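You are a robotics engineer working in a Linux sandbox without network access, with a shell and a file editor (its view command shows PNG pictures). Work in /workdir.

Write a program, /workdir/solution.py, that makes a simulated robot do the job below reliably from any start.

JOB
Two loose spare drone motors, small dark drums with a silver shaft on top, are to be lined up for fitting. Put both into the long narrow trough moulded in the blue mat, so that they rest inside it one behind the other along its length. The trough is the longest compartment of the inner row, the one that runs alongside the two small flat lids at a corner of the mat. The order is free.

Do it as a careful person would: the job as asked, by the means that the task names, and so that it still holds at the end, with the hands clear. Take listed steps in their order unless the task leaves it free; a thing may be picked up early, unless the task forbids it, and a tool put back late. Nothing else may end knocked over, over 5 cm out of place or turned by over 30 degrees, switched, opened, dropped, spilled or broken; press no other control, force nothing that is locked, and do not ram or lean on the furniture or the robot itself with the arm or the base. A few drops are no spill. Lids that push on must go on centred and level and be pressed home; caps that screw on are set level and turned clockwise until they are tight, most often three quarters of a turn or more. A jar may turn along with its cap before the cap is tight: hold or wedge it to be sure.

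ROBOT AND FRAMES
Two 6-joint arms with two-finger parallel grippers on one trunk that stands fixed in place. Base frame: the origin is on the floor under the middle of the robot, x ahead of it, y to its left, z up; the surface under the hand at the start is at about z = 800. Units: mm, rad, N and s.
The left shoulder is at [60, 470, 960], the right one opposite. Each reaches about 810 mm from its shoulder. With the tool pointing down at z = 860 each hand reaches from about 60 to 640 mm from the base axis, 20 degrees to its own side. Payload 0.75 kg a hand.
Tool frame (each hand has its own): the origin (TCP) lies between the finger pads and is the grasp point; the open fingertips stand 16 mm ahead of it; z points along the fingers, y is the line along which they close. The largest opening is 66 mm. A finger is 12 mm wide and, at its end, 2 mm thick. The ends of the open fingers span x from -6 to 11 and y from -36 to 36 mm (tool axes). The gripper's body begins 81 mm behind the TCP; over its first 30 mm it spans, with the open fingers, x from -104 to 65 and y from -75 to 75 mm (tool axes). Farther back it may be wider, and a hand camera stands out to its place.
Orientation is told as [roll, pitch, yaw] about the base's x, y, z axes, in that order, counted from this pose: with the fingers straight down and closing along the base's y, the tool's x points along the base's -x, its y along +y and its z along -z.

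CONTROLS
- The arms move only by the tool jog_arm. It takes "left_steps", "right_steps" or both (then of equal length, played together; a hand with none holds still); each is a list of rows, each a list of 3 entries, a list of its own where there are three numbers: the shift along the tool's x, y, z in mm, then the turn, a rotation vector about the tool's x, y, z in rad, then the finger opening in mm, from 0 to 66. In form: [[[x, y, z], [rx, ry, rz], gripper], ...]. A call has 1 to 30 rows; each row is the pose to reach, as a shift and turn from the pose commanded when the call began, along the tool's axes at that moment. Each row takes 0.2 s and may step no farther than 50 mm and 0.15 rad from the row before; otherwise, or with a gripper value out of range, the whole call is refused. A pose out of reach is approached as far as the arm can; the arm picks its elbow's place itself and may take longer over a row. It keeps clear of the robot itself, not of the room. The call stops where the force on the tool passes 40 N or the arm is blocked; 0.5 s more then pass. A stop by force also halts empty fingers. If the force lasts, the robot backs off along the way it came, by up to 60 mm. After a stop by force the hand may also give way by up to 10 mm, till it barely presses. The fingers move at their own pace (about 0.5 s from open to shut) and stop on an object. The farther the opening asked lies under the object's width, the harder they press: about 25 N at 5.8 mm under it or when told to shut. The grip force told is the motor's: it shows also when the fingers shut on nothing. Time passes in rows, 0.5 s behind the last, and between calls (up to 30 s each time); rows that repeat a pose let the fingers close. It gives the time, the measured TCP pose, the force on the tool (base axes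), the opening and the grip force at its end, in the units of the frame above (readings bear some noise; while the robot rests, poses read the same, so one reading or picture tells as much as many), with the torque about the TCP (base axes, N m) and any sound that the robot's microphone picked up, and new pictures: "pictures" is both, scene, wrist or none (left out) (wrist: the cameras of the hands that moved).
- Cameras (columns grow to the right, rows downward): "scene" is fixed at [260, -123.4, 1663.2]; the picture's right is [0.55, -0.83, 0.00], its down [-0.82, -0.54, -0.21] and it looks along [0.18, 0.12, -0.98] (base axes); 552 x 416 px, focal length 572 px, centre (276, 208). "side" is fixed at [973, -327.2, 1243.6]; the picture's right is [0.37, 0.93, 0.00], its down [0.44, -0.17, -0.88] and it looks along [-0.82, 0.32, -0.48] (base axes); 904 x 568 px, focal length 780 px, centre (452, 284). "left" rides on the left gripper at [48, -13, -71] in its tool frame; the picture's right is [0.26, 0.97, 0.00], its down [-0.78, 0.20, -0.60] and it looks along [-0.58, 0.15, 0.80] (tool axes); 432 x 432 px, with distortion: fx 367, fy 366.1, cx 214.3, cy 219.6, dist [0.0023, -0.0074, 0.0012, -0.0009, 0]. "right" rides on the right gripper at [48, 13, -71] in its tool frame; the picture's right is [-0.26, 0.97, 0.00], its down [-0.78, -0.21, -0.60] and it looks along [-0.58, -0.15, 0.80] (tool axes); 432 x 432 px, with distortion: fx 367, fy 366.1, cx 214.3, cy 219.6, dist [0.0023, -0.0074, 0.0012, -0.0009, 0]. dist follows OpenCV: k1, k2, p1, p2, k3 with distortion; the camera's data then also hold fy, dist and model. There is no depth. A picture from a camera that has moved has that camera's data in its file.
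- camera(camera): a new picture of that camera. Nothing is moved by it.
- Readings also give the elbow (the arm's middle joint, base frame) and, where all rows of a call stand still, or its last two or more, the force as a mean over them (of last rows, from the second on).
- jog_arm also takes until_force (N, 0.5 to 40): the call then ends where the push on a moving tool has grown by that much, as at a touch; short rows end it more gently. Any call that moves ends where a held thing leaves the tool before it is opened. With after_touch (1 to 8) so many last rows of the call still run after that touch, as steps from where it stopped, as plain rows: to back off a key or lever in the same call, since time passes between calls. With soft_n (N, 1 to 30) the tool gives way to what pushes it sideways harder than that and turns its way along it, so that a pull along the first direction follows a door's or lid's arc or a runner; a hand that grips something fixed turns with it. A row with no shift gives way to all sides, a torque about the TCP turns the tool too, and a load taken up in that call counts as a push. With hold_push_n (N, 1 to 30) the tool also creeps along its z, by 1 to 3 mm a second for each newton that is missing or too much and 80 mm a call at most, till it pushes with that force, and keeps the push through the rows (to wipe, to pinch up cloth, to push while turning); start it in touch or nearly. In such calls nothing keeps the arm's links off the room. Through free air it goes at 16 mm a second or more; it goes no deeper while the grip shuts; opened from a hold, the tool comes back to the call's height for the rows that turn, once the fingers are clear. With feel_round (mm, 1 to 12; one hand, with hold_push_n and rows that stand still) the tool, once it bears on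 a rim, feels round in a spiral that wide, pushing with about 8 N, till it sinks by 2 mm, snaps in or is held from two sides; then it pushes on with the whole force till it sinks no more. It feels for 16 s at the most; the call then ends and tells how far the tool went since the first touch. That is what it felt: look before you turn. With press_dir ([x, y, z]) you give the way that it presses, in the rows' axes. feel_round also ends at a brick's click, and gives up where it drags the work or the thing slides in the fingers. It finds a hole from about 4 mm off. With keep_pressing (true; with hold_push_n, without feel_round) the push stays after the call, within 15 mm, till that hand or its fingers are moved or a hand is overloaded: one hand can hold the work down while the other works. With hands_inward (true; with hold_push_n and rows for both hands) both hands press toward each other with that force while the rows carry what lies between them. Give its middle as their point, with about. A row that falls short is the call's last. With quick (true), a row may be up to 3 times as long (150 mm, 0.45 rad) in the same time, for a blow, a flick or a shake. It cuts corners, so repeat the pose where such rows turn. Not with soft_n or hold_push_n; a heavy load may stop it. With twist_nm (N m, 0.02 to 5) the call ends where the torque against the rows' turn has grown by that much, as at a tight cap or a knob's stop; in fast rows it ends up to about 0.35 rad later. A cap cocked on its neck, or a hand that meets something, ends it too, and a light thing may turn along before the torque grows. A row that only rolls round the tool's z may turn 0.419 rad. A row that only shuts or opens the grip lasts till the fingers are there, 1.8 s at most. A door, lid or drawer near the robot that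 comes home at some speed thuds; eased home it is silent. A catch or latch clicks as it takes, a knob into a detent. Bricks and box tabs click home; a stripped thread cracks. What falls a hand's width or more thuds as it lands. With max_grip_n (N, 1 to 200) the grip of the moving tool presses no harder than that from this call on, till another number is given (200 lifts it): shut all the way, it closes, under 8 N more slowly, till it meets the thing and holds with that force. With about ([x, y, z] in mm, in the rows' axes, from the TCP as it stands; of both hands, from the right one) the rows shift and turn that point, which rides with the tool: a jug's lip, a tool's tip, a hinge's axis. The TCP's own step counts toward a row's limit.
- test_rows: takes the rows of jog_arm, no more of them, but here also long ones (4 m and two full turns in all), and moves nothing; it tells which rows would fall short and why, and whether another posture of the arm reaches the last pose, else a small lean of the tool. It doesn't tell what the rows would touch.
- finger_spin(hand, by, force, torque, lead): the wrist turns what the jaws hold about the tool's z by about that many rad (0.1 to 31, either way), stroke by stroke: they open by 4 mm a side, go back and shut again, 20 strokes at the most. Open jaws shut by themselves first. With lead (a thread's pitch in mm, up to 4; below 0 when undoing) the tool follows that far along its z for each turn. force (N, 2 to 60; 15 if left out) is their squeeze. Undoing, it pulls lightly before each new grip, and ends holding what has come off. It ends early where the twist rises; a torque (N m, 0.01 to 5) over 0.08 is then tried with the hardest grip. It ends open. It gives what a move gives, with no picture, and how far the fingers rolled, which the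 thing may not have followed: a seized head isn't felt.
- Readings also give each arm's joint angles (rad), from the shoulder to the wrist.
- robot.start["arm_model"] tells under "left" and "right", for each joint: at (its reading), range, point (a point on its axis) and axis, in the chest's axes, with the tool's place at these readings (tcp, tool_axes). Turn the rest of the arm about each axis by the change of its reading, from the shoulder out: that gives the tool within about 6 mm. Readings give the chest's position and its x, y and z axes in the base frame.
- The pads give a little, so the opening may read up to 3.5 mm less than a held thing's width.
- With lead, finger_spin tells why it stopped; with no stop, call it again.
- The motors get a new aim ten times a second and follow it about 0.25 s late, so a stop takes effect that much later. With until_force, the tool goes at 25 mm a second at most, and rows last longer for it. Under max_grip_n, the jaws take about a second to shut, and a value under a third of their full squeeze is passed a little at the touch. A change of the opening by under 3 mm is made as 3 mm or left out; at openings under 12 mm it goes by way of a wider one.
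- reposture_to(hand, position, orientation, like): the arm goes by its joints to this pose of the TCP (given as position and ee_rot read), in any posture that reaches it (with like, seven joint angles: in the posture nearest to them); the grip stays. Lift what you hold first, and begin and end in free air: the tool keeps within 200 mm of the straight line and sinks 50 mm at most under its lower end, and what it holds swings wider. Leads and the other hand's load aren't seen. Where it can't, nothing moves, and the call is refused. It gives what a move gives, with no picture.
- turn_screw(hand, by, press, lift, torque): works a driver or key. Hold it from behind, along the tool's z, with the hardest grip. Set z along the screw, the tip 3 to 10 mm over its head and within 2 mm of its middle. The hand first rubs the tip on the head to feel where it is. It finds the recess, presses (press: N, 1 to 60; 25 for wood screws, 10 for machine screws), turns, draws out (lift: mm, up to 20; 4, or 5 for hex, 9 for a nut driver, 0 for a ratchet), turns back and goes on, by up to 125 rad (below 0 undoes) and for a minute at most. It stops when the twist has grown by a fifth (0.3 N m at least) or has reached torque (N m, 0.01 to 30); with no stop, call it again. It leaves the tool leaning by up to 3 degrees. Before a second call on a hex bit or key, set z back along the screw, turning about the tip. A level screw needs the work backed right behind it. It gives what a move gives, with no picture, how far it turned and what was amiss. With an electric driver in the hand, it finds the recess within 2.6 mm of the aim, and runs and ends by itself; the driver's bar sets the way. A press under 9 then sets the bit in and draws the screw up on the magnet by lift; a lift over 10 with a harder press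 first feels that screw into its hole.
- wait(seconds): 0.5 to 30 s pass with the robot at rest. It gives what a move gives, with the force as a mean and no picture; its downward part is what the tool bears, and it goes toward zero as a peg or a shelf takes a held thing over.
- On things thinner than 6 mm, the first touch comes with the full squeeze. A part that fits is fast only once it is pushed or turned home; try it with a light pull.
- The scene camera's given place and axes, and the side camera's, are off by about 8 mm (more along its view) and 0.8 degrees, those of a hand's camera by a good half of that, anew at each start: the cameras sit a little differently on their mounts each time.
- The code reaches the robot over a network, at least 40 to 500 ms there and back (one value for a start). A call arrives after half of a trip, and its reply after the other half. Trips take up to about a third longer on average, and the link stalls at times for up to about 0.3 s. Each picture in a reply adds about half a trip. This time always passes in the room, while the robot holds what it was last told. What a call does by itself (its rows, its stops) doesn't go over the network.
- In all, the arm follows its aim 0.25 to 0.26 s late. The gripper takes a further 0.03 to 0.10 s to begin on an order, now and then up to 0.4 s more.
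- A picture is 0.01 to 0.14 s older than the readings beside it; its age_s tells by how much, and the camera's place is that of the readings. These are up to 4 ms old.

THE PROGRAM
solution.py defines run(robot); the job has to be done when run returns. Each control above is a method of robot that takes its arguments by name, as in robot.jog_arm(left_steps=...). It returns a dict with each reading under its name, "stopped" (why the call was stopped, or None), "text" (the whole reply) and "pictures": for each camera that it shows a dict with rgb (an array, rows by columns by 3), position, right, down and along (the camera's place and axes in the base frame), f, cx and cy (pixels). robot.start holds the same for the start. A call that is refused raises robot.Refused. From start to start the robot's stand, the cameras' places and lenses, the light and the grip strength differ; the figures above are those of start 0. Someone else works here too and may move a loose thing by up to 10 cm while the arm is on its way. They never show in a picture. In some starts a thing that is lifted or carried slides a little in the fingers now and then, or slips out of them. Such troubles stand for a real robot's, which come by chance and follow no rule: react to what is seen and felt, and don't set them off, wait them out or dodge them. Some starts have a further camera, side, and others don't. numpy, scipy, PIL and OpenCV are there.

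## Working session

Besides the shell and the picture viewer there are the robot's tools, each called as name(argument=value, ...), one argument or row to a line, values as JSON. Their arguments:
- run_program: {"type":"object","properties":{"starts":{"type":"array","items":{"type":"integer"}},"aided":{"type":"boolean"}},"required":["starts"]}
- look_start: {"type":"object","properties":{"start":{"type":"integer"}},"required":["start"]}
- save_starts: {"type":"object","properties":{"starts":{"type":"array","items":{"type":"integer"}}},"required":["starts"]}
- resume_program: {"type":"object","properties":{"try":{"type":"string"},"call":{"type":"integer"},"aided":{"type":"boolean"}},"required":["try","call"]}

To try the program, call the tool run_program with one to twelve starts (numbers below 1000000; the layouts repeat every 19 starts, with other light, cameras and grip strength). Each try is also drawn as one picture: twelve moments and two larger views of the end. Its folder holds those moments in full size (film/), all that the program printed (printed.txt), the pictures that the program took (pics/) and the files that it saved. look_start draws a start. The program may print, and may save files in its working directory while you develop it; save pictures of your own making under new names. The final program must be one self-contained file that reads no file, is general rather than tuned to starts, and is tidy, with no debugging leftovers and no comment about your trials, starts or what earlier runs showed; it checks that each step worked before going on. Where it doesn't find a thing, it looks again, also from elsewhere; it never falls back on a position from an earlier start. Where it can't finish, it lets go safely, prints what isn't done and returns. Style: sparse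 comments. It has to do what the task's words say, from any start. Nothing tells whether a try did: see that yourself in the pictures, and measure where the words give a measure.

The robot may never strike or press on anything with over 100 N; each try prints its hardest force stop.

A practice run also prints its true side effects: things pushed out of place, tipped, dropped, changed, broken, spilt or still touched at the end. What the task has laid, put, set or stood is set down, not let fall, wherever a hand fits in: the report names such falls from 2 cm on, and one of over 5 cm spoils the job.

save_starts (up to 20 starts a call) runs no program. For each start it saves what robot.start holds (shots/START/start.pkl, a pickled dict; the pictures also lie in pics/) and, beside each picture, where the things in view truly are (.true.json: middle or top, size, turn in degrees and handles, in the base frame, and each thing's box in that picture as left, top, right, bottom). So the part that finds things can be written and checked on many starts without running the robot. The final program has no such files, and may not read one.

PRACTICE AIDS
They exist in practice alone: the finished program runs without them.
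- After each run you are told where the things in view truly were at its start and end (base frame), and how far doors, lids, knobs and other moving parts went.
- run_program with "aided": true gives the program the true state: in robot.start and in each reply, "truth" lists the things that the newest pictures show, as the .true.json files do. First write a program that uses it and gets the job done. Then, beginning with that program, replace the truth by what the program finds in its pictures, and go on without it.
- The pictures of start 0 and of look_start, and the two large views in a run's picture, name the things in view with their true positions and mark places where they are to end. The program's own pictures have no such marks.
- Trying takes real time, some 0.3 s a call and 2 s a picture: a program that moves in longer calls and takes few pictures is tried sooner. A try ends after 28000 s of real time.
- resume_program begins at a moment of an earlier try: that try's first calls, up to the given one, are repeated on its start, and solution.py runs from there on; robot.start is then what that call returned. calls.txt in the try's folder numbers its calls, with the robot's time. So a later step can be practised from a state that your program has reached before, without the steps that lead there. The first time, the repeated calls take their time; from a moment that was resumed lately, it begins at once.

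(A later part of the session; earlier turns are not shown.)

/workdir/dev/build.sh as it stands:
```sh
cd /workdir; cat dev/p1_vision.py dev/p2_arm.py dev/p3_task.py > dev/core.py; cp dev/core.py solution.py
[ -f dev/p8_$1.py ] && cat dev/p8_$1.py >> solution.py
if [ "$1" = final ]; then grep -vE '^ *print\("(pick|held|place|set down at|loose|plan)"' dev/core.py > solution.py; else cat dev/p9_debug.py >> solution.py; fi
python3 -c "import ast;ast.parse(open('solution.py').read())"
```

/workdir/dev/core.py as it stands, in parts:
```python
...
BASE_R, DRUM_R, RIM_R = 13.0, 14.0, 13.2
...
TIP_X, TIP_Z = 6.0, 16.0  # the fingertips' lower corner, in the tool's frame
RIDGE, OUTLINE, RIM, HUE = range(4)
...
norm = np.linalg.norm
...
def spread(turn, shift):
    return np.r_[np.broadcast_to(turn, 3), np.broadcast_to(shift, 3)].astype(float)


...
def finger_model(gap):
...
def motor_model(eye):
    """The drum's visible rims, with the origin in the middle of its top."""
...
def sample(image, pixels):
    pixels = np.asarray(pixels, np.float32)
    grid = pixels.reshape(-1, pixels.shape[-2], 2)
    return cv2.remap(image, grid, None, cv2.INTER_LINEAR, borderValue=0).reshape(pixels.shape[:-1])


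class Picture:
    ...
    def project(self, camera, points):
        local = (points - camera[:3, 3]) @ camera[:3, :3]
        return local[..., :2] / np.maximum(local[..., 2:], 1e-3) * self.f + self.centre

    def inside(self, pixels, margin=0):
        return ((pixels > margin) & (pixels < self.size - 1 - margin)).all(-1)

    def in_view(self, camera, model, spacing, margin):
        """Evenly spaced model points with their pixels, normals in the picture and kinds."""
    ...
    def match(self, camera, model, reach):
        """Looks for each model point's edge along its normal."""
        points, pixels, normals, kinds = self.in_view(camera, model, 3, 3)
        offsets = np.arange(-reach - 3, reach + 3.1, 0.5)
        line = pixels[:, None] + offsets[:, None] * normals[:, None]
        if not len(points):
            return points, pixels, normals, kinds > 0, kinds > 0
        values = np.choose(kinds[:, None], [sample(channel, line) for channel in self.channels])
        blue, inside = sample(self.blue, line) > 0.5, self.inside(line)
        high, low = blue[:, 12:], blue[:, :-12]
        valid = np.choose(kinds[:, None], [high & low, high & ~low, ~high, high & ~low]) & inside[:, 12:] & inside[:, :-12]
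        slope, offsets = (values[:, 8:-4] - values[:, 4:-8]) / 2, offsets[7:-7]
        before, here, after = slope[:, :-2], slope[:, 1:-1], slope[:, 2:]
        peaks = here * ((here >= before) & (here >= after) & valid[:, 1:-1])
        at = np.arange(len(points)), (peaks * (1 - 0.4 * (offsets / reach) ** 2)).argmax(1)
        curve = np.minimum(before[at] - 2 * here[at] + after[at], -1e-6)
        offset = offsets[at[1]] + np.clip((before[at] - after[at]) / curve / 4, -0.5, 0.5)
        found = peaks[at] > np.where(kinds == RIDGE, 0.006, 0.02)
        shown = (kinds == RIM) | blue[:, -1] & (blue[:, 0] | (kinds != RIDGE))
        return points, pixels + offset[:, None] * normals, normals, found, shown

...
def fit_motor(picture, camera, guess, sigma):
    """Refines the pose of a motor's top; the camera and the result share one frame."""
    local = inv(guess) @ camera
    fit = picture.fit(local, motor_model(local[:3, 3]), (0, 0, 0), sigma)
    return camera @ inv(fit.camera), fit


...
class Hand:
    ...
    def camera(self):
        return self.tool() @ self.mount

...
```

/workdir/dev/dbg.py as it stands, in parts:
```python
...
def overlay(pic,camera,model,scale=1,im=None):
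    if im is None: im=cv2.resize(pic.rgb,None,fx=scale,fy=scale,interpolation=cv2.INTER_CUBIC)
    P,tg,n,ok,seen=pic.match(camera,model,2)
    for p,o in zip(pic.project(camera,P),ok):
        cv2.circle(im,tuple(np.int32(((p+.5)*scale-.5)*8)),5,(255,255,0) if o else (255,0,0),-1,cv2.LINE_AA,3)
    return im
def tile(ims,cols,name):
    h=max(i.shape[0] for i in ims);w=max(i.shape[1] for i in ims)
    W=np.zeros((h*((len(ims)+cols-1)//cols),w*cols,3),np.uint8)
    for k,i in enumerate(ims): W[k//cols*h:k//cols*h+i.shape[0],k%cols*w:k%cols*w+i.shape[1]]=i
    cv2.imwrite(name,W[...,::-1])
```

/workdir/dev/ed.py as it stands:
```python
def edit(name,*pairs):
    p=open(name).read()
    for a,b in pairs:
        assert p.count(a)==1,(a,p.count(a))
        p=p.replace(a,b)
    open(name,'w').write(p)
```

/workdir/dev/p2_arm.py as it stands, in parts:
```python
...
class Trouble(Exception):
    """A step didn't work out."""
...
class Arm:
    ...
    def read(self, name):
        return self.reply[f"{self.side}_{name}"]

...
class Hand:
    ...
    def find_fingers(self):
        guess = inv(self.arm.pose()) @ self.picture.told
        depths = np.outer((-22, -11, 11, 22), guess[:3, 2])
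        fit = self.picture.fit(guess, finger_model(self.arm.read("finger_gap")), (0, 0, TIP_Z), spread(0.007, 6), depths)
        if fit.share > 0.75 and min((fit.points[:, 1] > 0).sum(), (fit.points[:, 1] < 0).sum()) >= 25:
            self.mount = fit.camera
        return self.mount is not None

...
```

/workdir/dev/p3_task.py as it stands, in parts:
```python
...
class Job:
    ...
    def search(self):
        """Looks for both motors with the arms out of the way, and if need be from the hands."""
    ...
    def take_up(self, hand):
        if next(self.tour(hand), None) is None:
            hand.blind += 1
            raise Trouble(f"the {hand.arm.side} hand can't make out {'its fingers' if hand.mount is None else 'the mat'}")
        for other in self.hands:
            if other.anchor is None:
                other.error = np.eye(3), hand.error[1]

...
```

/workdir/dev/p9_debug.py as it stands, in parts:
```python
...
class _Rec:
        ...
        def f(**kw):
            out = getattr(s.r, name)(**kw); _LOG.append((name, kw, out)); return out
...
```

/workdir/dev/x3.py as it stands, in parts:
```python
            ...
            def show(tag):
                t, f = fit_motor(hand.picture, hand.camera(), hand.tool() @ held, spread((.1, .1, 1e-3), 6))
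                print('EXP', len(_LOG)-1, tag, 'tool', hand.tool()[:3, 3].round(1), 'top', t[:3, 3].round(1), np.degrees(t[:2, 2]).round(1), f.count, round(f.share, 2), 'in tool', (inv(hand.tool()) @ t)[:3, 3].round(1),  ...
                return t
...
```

```bash
cd /workdir; cat > dev/t30.py <<'E'
import pickle,glob,numpy as np,sys,re
for d in sorted(glob.glob('runs/009_*')+glob.glob('runs/01[02-9]_*'),key=lambda d:(d[5:8],int(d.split('start')[1]))):
    LOG,LOOKS=pickle.load(open(d+'/log.pkl','rb')); s=''; hold=False
    for i,(n,kw,r) in enumerate(LOG):
        if n!='jog_arm': continue
        side='left' if 'left_steps' in kw else 'right'; op=kw[side+'_steps'][-1][2]
        if op<25:
            if not hold: s+=' | '+side[0]+' F%.0f:'%r[side+'_grip_force']
            hold=True
            if np.abs(np.array(kw[side+'_steps'][-1][0])).max()>0.5 or r['stopped']:
                s+=' %.1f'%r[side+'_finger_gap']+('!%d/%d'%(int(re.search(r'row (\d+)',r['stopped']).group(1)),len(kw[side+'_steps'])) if r['stopped'] else '')
        else: hold=False
    print(d[5:],s)
E
python3 dev/t30.py
```

```text
009_start0  | r F25: 26.4 26.4 26.4 26.4 26.4 | r F24: 26.4 26.4 26.4 26.4 26.4
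009_start1  | r F30: 26.4 26.4 26.4 26.4 26.4 | r F31: 26.4 20.5!8/11 20.5 | r F31: 26.4 26.4 26.4 26.4 26.4
009_start2  | r F32: 26.4 26.4 26.4 26.4 26.0 26.0 | l F32: 26.4 26.4 26.4 26.4 26.4
009_start3  | r F25: 26.3 26.3 26.3 26.3 26.3 | r F25: 26.3 26.3 26.3 26.3 26.3
009_start4  | r F32: 26.1 26.1 26.1 26.1 | r F32: 26.1 26.1 26.1 26.1 26.1
009_start5  | l F32: 26.3 26.3 26.3 26.3 26.3 | l F32: 26.3 26.1 26.1 26.1 | l F32: 26.5 26.5 26.5 | l F33: 20.3!5/5 20.3 20.3 | l F32: 26.3 26.3 | l F32: 26.3 26.3 | l F32: 26.3 26.3 26.3 | l F32: 26.6 26.6 26.6 | l F32: 20.3!5/5 20.3!1/1 20.5 20.3 | l F33: 26.3 26.3 | l F32: 20.2!5/5 20.2 20.2
010_start5  | r F33: 26.3 26.3 26.3 26.3 26.3 | l F33: 26.1 26.1 26.1 26.1 26.1
010_start6  | r F33: 26.0 26.0 26.0 26.0 26.0 | r F32: 26.0 26.0 26.0 26.0 26.0
010_start7  | r F31: 26.2 26.2 26.2 26.2 26.2 | r F32: 26.2 26.2 26.2 26.2 26.2 26.2
010_start8  | l F32: 26.2 26.2 26.2 26.2 26.2 | r F32: 26.2 26.2 26.2 26.2 26.2
010_start9  | r F32: 26.2 26.2 26.2 26.2 26.2 | r F32: 26.2 26.2 26.2 26.2 26.2
010_start10  | r F27: 26.6 26.6 26.6 26.6 | r F27: 26.2 26.2 26.2 26.2 26.2
010_start11  | l F33: 26.1 26.1 26.1 26.1 26.1 | r F32: 26.1 26.1 26.1 26.1 26.1
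010_start12  | r F26: 26.2 26.2 26.2 26.2 26.2 | r F25: 26.2 26.2 26.2 26.2 26.2
012_start10  | r F28: 26.2 26.2 26.2 26.2 26.2 26.2 | r F28: 26.2 26.2 26.2 26.2
012_start15  | r F32: 26.3 26.3 26.3 26.3 26.3 | r F32: 26.3 26.3 26.3 26.3 26.3
012_start16  | r F33: 26.3 26.3 26.3 26.3 26.3 | l F32: 26.3 26.3 26.3 26.3 26.3
012_start19  | r F21: 26.2 26.2 26.2 26.2 26.2 | r F22: 26.2 26.2 26.2 26.2 26.2
012_start20  | r F29: 26.1 26.1 26.1 26.1 26.1 | r F29: 26.1 26.1 26.1 26.1 | r F30: 26.7 26.7 26.7 26.7
012_start21  | r F26: 26.2 26.2 26.2 26.2 26.2 | l F26: 26.2 26.2 26.2 26.2 26.2
012_start22  | r F28: 26.2 26.2 26.2 26.2 26.2 26.2 | r F27: 26.2 26.2 26.2 26.2 26.2
012_start23  | l F32: 26.2 26.2 26.2 26.2 | r F33: 26.2 26.2 26.2 26.2
012_start24  | l F30: 26.2 26.2 26.2 26.2 26.2 | r F31: 26.2 26.2 26.2 26.2 26.2
012_start25  | r F29: 26.2 20.4!10/11 | r F29: 26.7 26.7 26.7 26.7 26.7 | r F30: 26.2 26.0 20.4!4/5 | r F29: 26.9 26.9 26.7 26.7 26.7
013_start23  | r F32: 26.2 26.2 26.2 26.2 26.2 | r F32: 26.2 26.2 26.2 26.2 26.2
013_start26  | r F22: 26.2 19.5!7/10 | r F22: 26.7 26.7 26.7 26.7 26.7 | r F21: 26.6 26.6 26.6 26.6
013_start27  | l F32: 26.2 26.2 26.2 26.2 26.2 | r F32: 26.2 26.2 26.2 26.2 26.2
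013_start28  | r F29: 20.4!5/5 | r F29: 26.4 26.4 26.4 26.4 26.4 26.4 26.4 | r F29: 20.4!5/5 | r F29: 26.6 26.6 26.6 26.6 26.6
013_start29  | r F27: 26.2 26.2 26.2 26.2 26.2 | r F28: 26.2 26.2 26.2 26.2 26.2
013_start30  | l F20: 26.4 26.4 26.4 26.3 26.3 | r F20: 26.3 26.2 19.6!1/4
013_start31  | r F32: 26.2 26.2 26.2 26.2 26.2 26.2 | r F32: 26.2 20.5!6/15 | r F32: 26.5 26.2 26.2 26.2 26.2
013_start32  | r F27: 20.3!5/5 | r F27: 26.3 26.3 26.3 26.3 26.3 | r F27: 26.3 20.3!4/12 | r F26: 26.3 20.3!6/10 | r F26: 26.3 26.3 26.3 26.3 26.3
013_start33  | l F26: 26.2 26.2 26.2 26.2 26.2 | r F25: 26.2 26.2 26.2 26.2 26.2
013_start34  | r F32: 26.0 26.0 26.0 26.0 26.0 | r F32: 20.3!5/5 | r F32: 26.5 26.5 26.5 26.5 26.5
013_start35  | r F22: 26.4 26.4 26.4 26.4 26.4 | l F22: 26.4 26.4 26.4 26.4 26.4
013_start36  | r F32: 26.2 26.2 26.2 26.2 26.2 | r F32: 26.2 26.2 26.2 26.2 26.2
```

```bash
cd /workdir; for s in 23 30 26; do echo == $s; grep -v "look T\|loose" runs/013_start$s/trace.txt | grep -B5 -A4 "Trouble" | cut -c1-150; done
```

```text
== 23
place 15.0 [-3.1 -0.2 11.1]
   #13 t34.2 right by [ 3.   0.3 -2.5] miss [ 0.8  1.  -0.8] F [-6.6, -4.4, 3.3] gap 26.2 31.9
held [-0.2  0.   1.8] [89.8 74.   9.7] [-0.3  1.2] 2.3
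place 8.5 [0.6 1.  7.7]
   #14 t36.3 right by [ -0.6  -1.  -11.4] miss [1.3 0.9 3.1] F [12.0, 10.9, 10.4] gap 26.2 32.4
Trouble: the motor has slipped.
held [-0.8 -0.2  2.1] [91.2 74.2  1.8] [1.4 0.2] 2.3
   #18 t43.1 right by [-16.3  -3.6  57.6] miss [-1.1  0.8  1.7] F [18.0, 14.9, -3.1] gap 38.1 0.0
plan right [ -6. 186.   2.] [ 89.25 132.     2.  ] [25. 12. 12.] 46.0
   #19 t46.3 right by [-117.5  107.1   21.3] miss [ 0.2 -0.2  0.4] F [-6.8, -14.7, -0.6] gap 46.2 0.1
== 30
   #5 t18.7 left by [ 11.1  48.6 -24.7] miss [0.1 0.3 2.3] F [10.8, -16.5, -2.1] gap 46.0 0.0
pick 90 [ -6.1 186.1   2. ] [-0.1  0.5] [ 2.3  1.9 91.7] -84.3
   #6 t21.4 left by [ 14.5  -1.7 -47.6] miss [-0.7  0.6 -1.3] F [-9.8, 12.5, 2.6] gap 46.0 0.1
pick 42 [ -6.2 186.3   1.9] [-0.1  0.4] [-1.  -0.4 41.4] -35.8
   #7 t24.1 left by [ 10.7  -2.6 -29.4] miss [2.5 0.9 1.2] F [-4.8, 5.4, 4.0] gap 46.0 0.1
Trouble: the motor isn't where it was.
   #8 t27.1 left by [-16.2   3.8  47.4] miss [-0.9 -2.   0. ] F [9.6, -13.3, -5.1] gap 46.0 0.1
plan left [ 44. 187.   2.] [ 89.25 194.     2.  ] [ 19. -12. -12.] 46.0
   #9 t29.7 left by [39.3  2.7 27.8] miss [-0.1  0.5 -1.8] F [-13.1, 14.2, -2.5] gap 46.0 0.0
pick 90 [ 44.7 186.1   1.4] [-0.9  0.6] [-2.4  0.9 89.5] -81.3
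--
   #30 t83.6 right by [ 0. -0. 15.] miss [ 0.5  0.5 -2.3] F [3.0, 4.2, -8.3] gap 26.3 20.5
held [-0.8 -0.1  1.9] [ 14.6 117.5  15.2] [ 0.5 -0.3] 2.6
   #31 t87.2 right by [ 73.6 -45.1   1.7] miss [-0.2 -0.6  0.3] F [-19.6, -18.1, 2.2] gap 26.2 20.5
held [ 6.4  0.3 13.4] [86.4 70.9  3.3] [ 0.5 -0.4] -10.8
place 15.0 [-2.8 -2.1  1.3]
Trouble: the right arm was stopped: stopped in row 1 (right hand): the held thing left the tool; the commanded pose is now the measured one.
   #34 t93.1 right by [-18.   -4.   38.6] miss [-1.   0.6  4.6] F [18.2, 19.6, -4.0] gap 37.6 0.1
   #35 t98.7 right by [-220.1 -308.   141.8] miss [ 0.3 -1.3  5.7] F [13.2, 5.5, 2.6] gap 37.6 0.0
Both motors rest in the trough.
== 26
   #8 t26.5 right by [  2.    0.7 -13. ] miss [0.7 1.5 3. ] F [-7.0, -7.8, 7.0] gap 46.1 0.4
pick -3.7 [ 13.  115.    2.5] [ 0.  -0.2] [ 0.9 -0.7 -0.8] 3.5
held [1.5 0.1 1. ] [ 12.3 116.3   3.1] [-0.   0.5] 2.7
   #11 t32.3 right by [ 0.  0. 15.] miss [0.1 0.9 0. ] F [-1.1, -1.5, -8.6] gap 26.2 21.3
held [1.4 0.  1.1] [ 12.6 117.1  18. ] [-0.2  0.6] 2.6
Trouble: the right arm was stopped: stopped in row 7 (right hand): the held thing left the tool; the commanded pose is now the measured one.
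   #14 t38.8 right by [-12.8  -3.4  43.8] miss [-0.4  1.   5.2] F [15.0, 14.3, -4.9] gap 38.6 0.0
   #15 t43.6 right by [-207.  -282.3  136.4] miss [-1.7 -2.9  6.4] F [10.4, 5.7, 3.0] gap 38.6 0.0
   #17 t49.5 right by [101.8 286.4 -75. ] miss [-0.9 -1.3  0.6] F [-9.3, -14.8, -3.4] gap 45.4 0.1
plan right [48. 99.  2.] [89.25 73.    2.  ] [16. 12. 12.] 46.0
--
set down at [88.6 75.6  3.1] [-0.7 -0.6]
plan right [ -6. 185.   2.] [ 89.25 132.     2.  ] [28. 12. 12.] 46.0
   #31 t81.9 right by [-119.8  100.8   18.9] miss [-1.  -0.1 -1.4] F [-8.5, -18.5, -1.5] gap 45.8 0.0
pick 90 [ -6.2 185.6   1.4] [0.4 1. ] [-7.5  5.7 85.9] -70.0
   #32 t84.0 right by [ 23.9   8.4 -36.7] miss [ 1.9 -1.9 -1.6] F [-9.6, -16.6, 2.7] gap 45.8 0.1
Trouble: the motor isn't where it was.
   #33 t86.2 right by [-10.6  -2.   20. ] miss [-0.4  0.9  2. ] F [11.8, 18.9, -5.0] gap 45.8 0.1
   #34 t91.4 right by [-113.4 -379.1  137.9] miss [-2.3 -1.4  3.9] F [10.4, 5.3, 1.2] gap 45.8 0.1
   #36 t97.2 right by [102.7 287.8 -68.1] miss [-2.3 -1.4 -1.1] F [-9.0, -13.5, -2.4] gap 45.8 0.1
plan right [-56. 149.   2.] [ 89.25 132.     2.  ] [25. 12. 12.] 46.0
```

```bash
cd /workdir; cat > dev/t31.py <<'E'
import sys; sys.path.insert(0,'dev')
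from core import *; from dbg import *
from multiprocessing import Pool
cv2.setNumThreads(1)
def job(f):
    LOG,LOOKS=pickle.load(open(f,'rb')); out=[]
    for L in LOOKS:
        if not L['tops']: continue
        pic=Picture(LOG[L['call']][2]['pictures'][L['side']])
        for g,s,res in L['tops']:
            top,fit=fit_motor(pic,L['camera'],g,s)
            width = 2 * RIM_R * pic.f[0] / norm(fit.camera[:3, 3])
            held=s[0]!=0.15
            out.append((f[5:-8],L['call'],held,res is not None,fit.count,round(max(14,width/4)),round(float(fit.share),2),L['ok']))
    return out
with Pool(2) as p: R=sum(p.map(job,sorted(glob.glob(f'runs/{sys.argv[1]}_*/log.pkl'))),[])
print(len(R))
for r in R:
    if not r[3] or r[6]<0.8 or r[4]<1.25*r[5]: print(r)
E
OMP_NUM_THREADS=1 python3 dev/t31.py 013; grep -B1 "look False" runs/013_*/trace.txt | cut -c1-170
```

```text
454
('013_start23', 8, np.False_, True, 78, 34, 0.77, True)
('013_start23', 8, np.False_, True, 78, 34, 0.77, True)
('013_start23', 10, np.True_, True, 59, 34, 0.72, True)
('013_start23', 11, np.True_, True, 63, 34, 0.78, True)
('013_start23', 12, np.True_, True, 62, 34, 0.75, True)
('013_start23', 13, np.True_, True, 58, 34, 0.71, True)
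('013_start23', 14, np.True_, False, 47, 34, 0.58, True)
('013_start23', 14, np.True_, False, 45, 34, 0.58, True)
('013_start23', 15, np.True_, True, 54, 34, 0.65, True)
('013_start23', 27, np.True_, True, 65, 34, 0.76, True)
('013_start23', 28, np.True_, True, 62, 34, 0.78, True)
('013_start26', 32, np.False_, False, 0, 18, 0.0, True)
('013_start28', 7, np.False_, False, 0, 24, 0.0, True)
('013_start30', 7, np.False_, False, 0, 26, 0.0, True)
('013_start30', 31, np.True_, False, 20, 26, 0.27, True)
('013_start31', 6, np.False_, False, 0, 20, 0.0, True)
('013_start31', 25, np.False_, True, 19, 14, 0.73, True)
runs/013_start26/trace.txt-   #40 t108.8 right by [  4.5   3.7 -10.8] miss [-0.8 -0.2  3.7] F [-10.5, -15.9, 9.5] gap 46.2 0.9
runs/013_start26/trace.txt:      look False offset [ -3.7 -16.6  -4.8] twist [-2.2  2.4  3.3] tool [-58.8 147.5  19.1] sag [-1, -4, -2, 10, -6, -5]
--
runs/013_start28/trace.txt-Trouble: the right arm was stopped: stopped in row 5 (right hand): the held thing left the tool; the commanded pose is now the measured one.
runs/013_start28/trace.txt:      look False offset [ 5.3 -1.2  0.1] twist [-1.2  0.5  1.7] tool [ -4.9 186.8  41.3] sag [0, -13, 6, 6, -7, -1]
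--
runs/013_start28/trace.txt-   #23 t66.8 right by [  7.3   2.6 -31.5] miss [ 1.  -0.8 -0.1] F [-12.7, -15.8, 3.5] gap 46.4 0.1
runs/013_start28/trace.txt:      look False offset [ 5.2  0.1 -0.8] twist [-0.9  0.6  1.9] tool [ -6.3 192.3  28.4] sag [0, -5, -9, 5, 9, -1]
--
runs/013_start28/trace.txt-   #27 t75.2 right by [ 0. -0. 15.] miss [-0.3  0.  -2.4] F [-0.3, -0.2, -9.8] gap 26.4 29.4
runs/013_start28/trace.txt:      look False offset [ 4.7 -0.6  0.2] twist [-1.1  0.6  2. ] tool [ -4.3 195.1  33.8] sag [0, -8, -7, 5, 8, -1]
--
runs/013_start32/trace.txt-Trouble: the right arm was stopped: stopped in row 4 (right hand): the held thing left the tool; the commanded pose is now the measured one.
runs/013_start32/trace.txt:      look False offset [-9.2  2.6 -1.1] twist [ 2.4 -0.2 -4.2] tool [ 25.9 163.5  35.4] sag [1, -11, 2, 0, -2, 1]
```

```bash
cd /workdir; cat > dev/t32.py <<'E'
import sys; sys.path.insert(0,'dev')
from core import *; from dbg import *
ims=[]
for f,calls in (('013_start23',(8,13,14)),('013_start29',(8,13,14))):
    LOG,LOOKS=pickle.load(open(f'runs/{f}/log.pkl','rb'))
    for L in LOOKS:
        if L['call'] in calls and L['tops']:
            pic=Picture(LOG[L['call']][2]['pictures'][L['side']])
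            g,s,res=L['tops'][0]; top,fit=fit_motor(pic,L['camera'],g,s)
            im=overlay(pic,fit.camera,motor_model(fit.camera[:3,3]),2)
            c=(pic.project(fit.camera,np.zeros(3))*2).astype(int)
            ims.append(im[max(0,c[1]-240):c[1]+200,max(0,c[0]-220):c[0]+220]); print(f,L['call'],fit.count,fit.share)
tile(ims,3,'/tmp/show.png')
E
python3 dev/t32.py
```

```text
013_start23 8 78 0.7722772277227723
013_start23 13 58 0.7073170731707317
013_start23 14 47 0.5802469135802469
013_start29 8 80 0.9090909090909091
013_start29 13 69 0.9324324324324325
013_start29 14 66 0.9041095890410958
```

View /tmp/show.png

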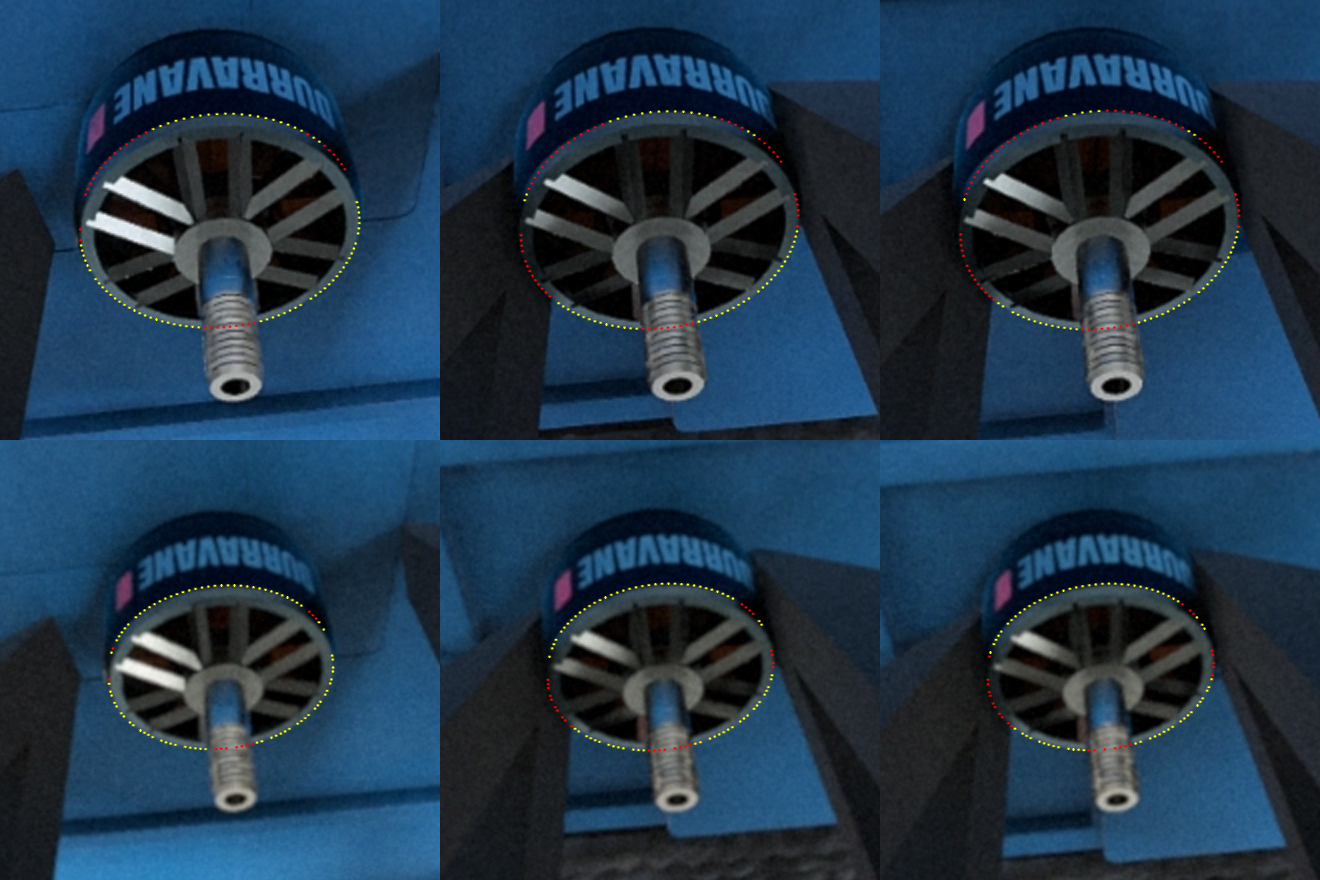

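```bash
cd /workdir; cat > dev/t33.py <<'E'
import sys; sys.path.insert(0,'dev')
from core import *; from dbg import *
np.set_printoptions(precision=2)
LOG,LOOKS=pickle.load(open(f'runs/013_start23/log.pkl','rb'))
L=[L for L in LOOKS if L['call']==14][0]
pic=Picture(LOG[14][2]['pictures'][L['side']])
g,s,res=L['tops'][0]; top,fit=fit_motor(pic,L['camera'],g,s)
m=motor_model(fit.camera[:3,3]); P,px,n,k=pic.in_view(fit.camera,m,3,3)
_,tg,_,found,shown=pic.match(fit.camera,m,2)
off=np.arange(-4,5.1,1)
for i in np.where(k==RIM)[0][::4]:
    line=(px[i]+off[:,None]*n[i])[None]
    print(found[i],round(((tg[i]-px[i])*n[i]).sum(),1),sample(pic.blue,line)[0].round().astype(int),sample(pic.channels[RIM],line)[0])
E
python3 dev/t33.py
```

```text
False -1.2 [0 0 0 0 0 0 0 0 0 0] [1.16 1.15 1.15 1.15 1.15 1.17 1.25 1.36 1.44 1.46]
False -0.7 [0 0 0 0 0 0 0 0 0 0] [1.15 1.14 1.14 1.14 1.15 1.15 1.16 1.21 1.32 1.41]
False -1.0 [0 0 0 0 0 1 1 1 1 0] [1.17 1.17 1.16 1.18 1.25 1.32 1.36 1.35 1.35 1.37]
False -1.0 [0 0 0 0 0 0 1 1 0 0] [1.14 1.15 1.15 1.17 1.25 1.36 1.43 1.44 1.44 1.43]
False -1.0 [0 0 0 0 0 0 0 1 0 0] [1.14 1.14 1.15 1.19 1.27 1.38 1.43 1.45 1.46 1.47]
True -0.0 [0 0 0 0 0 0 0 0 0 0] [1.14 1.14 1.15 1.19 1.28 1.37 1.42 1.43 1.44 1.45]
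False -1.0 [0 0 0 0 0 0 0 0 0 0] [1.14 1.14 1.15 1.21 1.3  1.39 1.42 1.43 1.42 1.42]
False -1.0 [0 0 0 0 0 1 1 1 1 0] [1.15 1.15 1.17 1.24 1.33 1.38 1.39 1.38 1.38 1.4 ]
False -1.3 [0 0 0 0 1 1 1 1 0 0] [1.15 1.17 1.22 1.32 1.39 1.41 1.42 1.43 1.43 1.44]
False -2.0 [0 0 0 1 1 1 1 0 0 0] [1.15 1.17 1.24 1.32 1.36 1.39 1.4  1.4  1.4  1.41]
False -2.0 [0 1 1 1 1 1 0 0 0 0] [1.16 1.17 1.21 1.26 1.29 1.31 1.33 1.35 1.36 1.38]
```

```bash
cd /workdir; python3 - <<'E'
import sys; sys.path.insert(0,'dev')
from ed import edit
edit('dev/p1_vision.py',
('''        valid = np.choose(kinds[:, None], [high & low, high & ~low, ~high, high & ~low]) & inside[:, 12:] & inside[:, :-12]
''','''        beyond = sample(self.blue, line[:, 12:] + 3 * normals[:, None]) > 0.5  # a rim's brink mirrors the mat
        valid = np.choose(kinds[:, None], [high & low, high & ~low, ~(high & beyond), high & ~low])
        valid &= inside[:, 12:] & inside[:, :-12]
'''))
edit('dev/p2_arm.py',
('''        depths = np.outer((-22, -11, 11, 22), guess[:3, 2])
        fit = self.picture.fit(guess, finger_model(self.arm.read("finger_gap")), (0, 0, TIP_Z), spread(0.007, 6), depths)
''','''        model, depths = finger_model(self.arm.read("finger_gap")), np.outer((-22, -11, 11, 22), guess[:3, 2])
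        fit = self.picture.fit(guess, model, (0, 0, TIP_Z), spread(0.007, 6), depths)
'''))
edit('dev/p3_task.py',
('''            raise Trouble(f"the {hand.arm.side} hand can't make out {'its fingers' if hand.mount is None else 'the mat'}")
''','''            unseen = "its fingers" if hand.mount is None else "the mat"
            raise Trouble(f"the {hand.arm.side} hand can't make out {unseen}")
'''))
E
sh dev/build.sh
cat > dev/t31.py <<'E'
import sys; sys.path.insert(0,'dev')
from core import *; from dbg import *
from multiprocessing import Pool
cv2.setNumThreads(1)
def job(f):
    LOG,LOOKS=pickle.load(open(f,'rb')); out=[]
    for L in LOOKS:
        if not L['tops']: continue
        pic=Picture(LOG[L['call']][2]['pictures'][L['side']])
        for g,s,res in L['tops']:
            top,fit=fit_motor(pic,L['camera'],g,s)
            width = 2 * RIM_R * pic.f[0] / norm(fit.camera[:3, 3])
            held=bool(s[0]!=0.15)
            d=-1 if res is None else round(float(norm((top-res)[:3,3])),1)
            out.append((f[5:-8],L['call'],held,res is not None,fit.count,round(max(14,width/4)),round(float(fit.share),2),d))
    return out
with Pool(2) as p: R=sum(p.map(job,sorted(glob.glob(f'runs/{sys.argv[1]}_*/log.pkl'))),[])
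print(len(R))
for r in R:
    if not r[3] or r[6]<0.82 or r[4]<1.25*r[5] or r[7]>0.6: print(r)
E
OMP_NUM_THREADS=1 python3 dev/t31.py '01[23]'
```

```text
808
('012_start16', 6, False, False, 0, 20, 0.0, -1)
('012_start20', 19, False, True, 23, 14, 0.77, 0.0)
('012_start20', 25, True, False, 21, 25, 0.28, -1)
('012_start20', 25, True, False, 22, 23, 0.35, -1)
('012_start20', 26, True, False, 19, 25, 0.25, -1)
('012_start20', 26, True, False, 22, 23, 0.35, -1)
('012_start20', 33, False, True, 54, 22, 0.9, 1.3)
('012_start21', 6, False, False, 0, 20, 0.0, -1)
('012_start22', 19, False, True, 22, 14, 0.79, 0.0)
('012_start23', 126, True, True, 75, 34, 0.88, 0.7)
('012_start25', 38, True, False, 34, 25, 0.52, -1)
('013_start23', 14, True, False, 75, 35, 0.91, -1)
('013_start23', 14, True, False, 75, 35, 0.94, -1)
('013_start23', 15, True, True, 75, 35, 0.91, 1.5)
('013_start26', 32, False, False, 0, 18, 0.0, -1)
('013_start28', 7, False, False, 0, 24, 0.0, -1)
('013_start30', 7, False, False, 0, 26, 0.0, -1)
('013_start30', 31, True, False, 20, 26, 0.27, -1)
('013_start31', 6, False, False, 0, 20, 0.0, -1)
('013_start31', 25, False, True, 19, 14, 0.73, 0.0)
```

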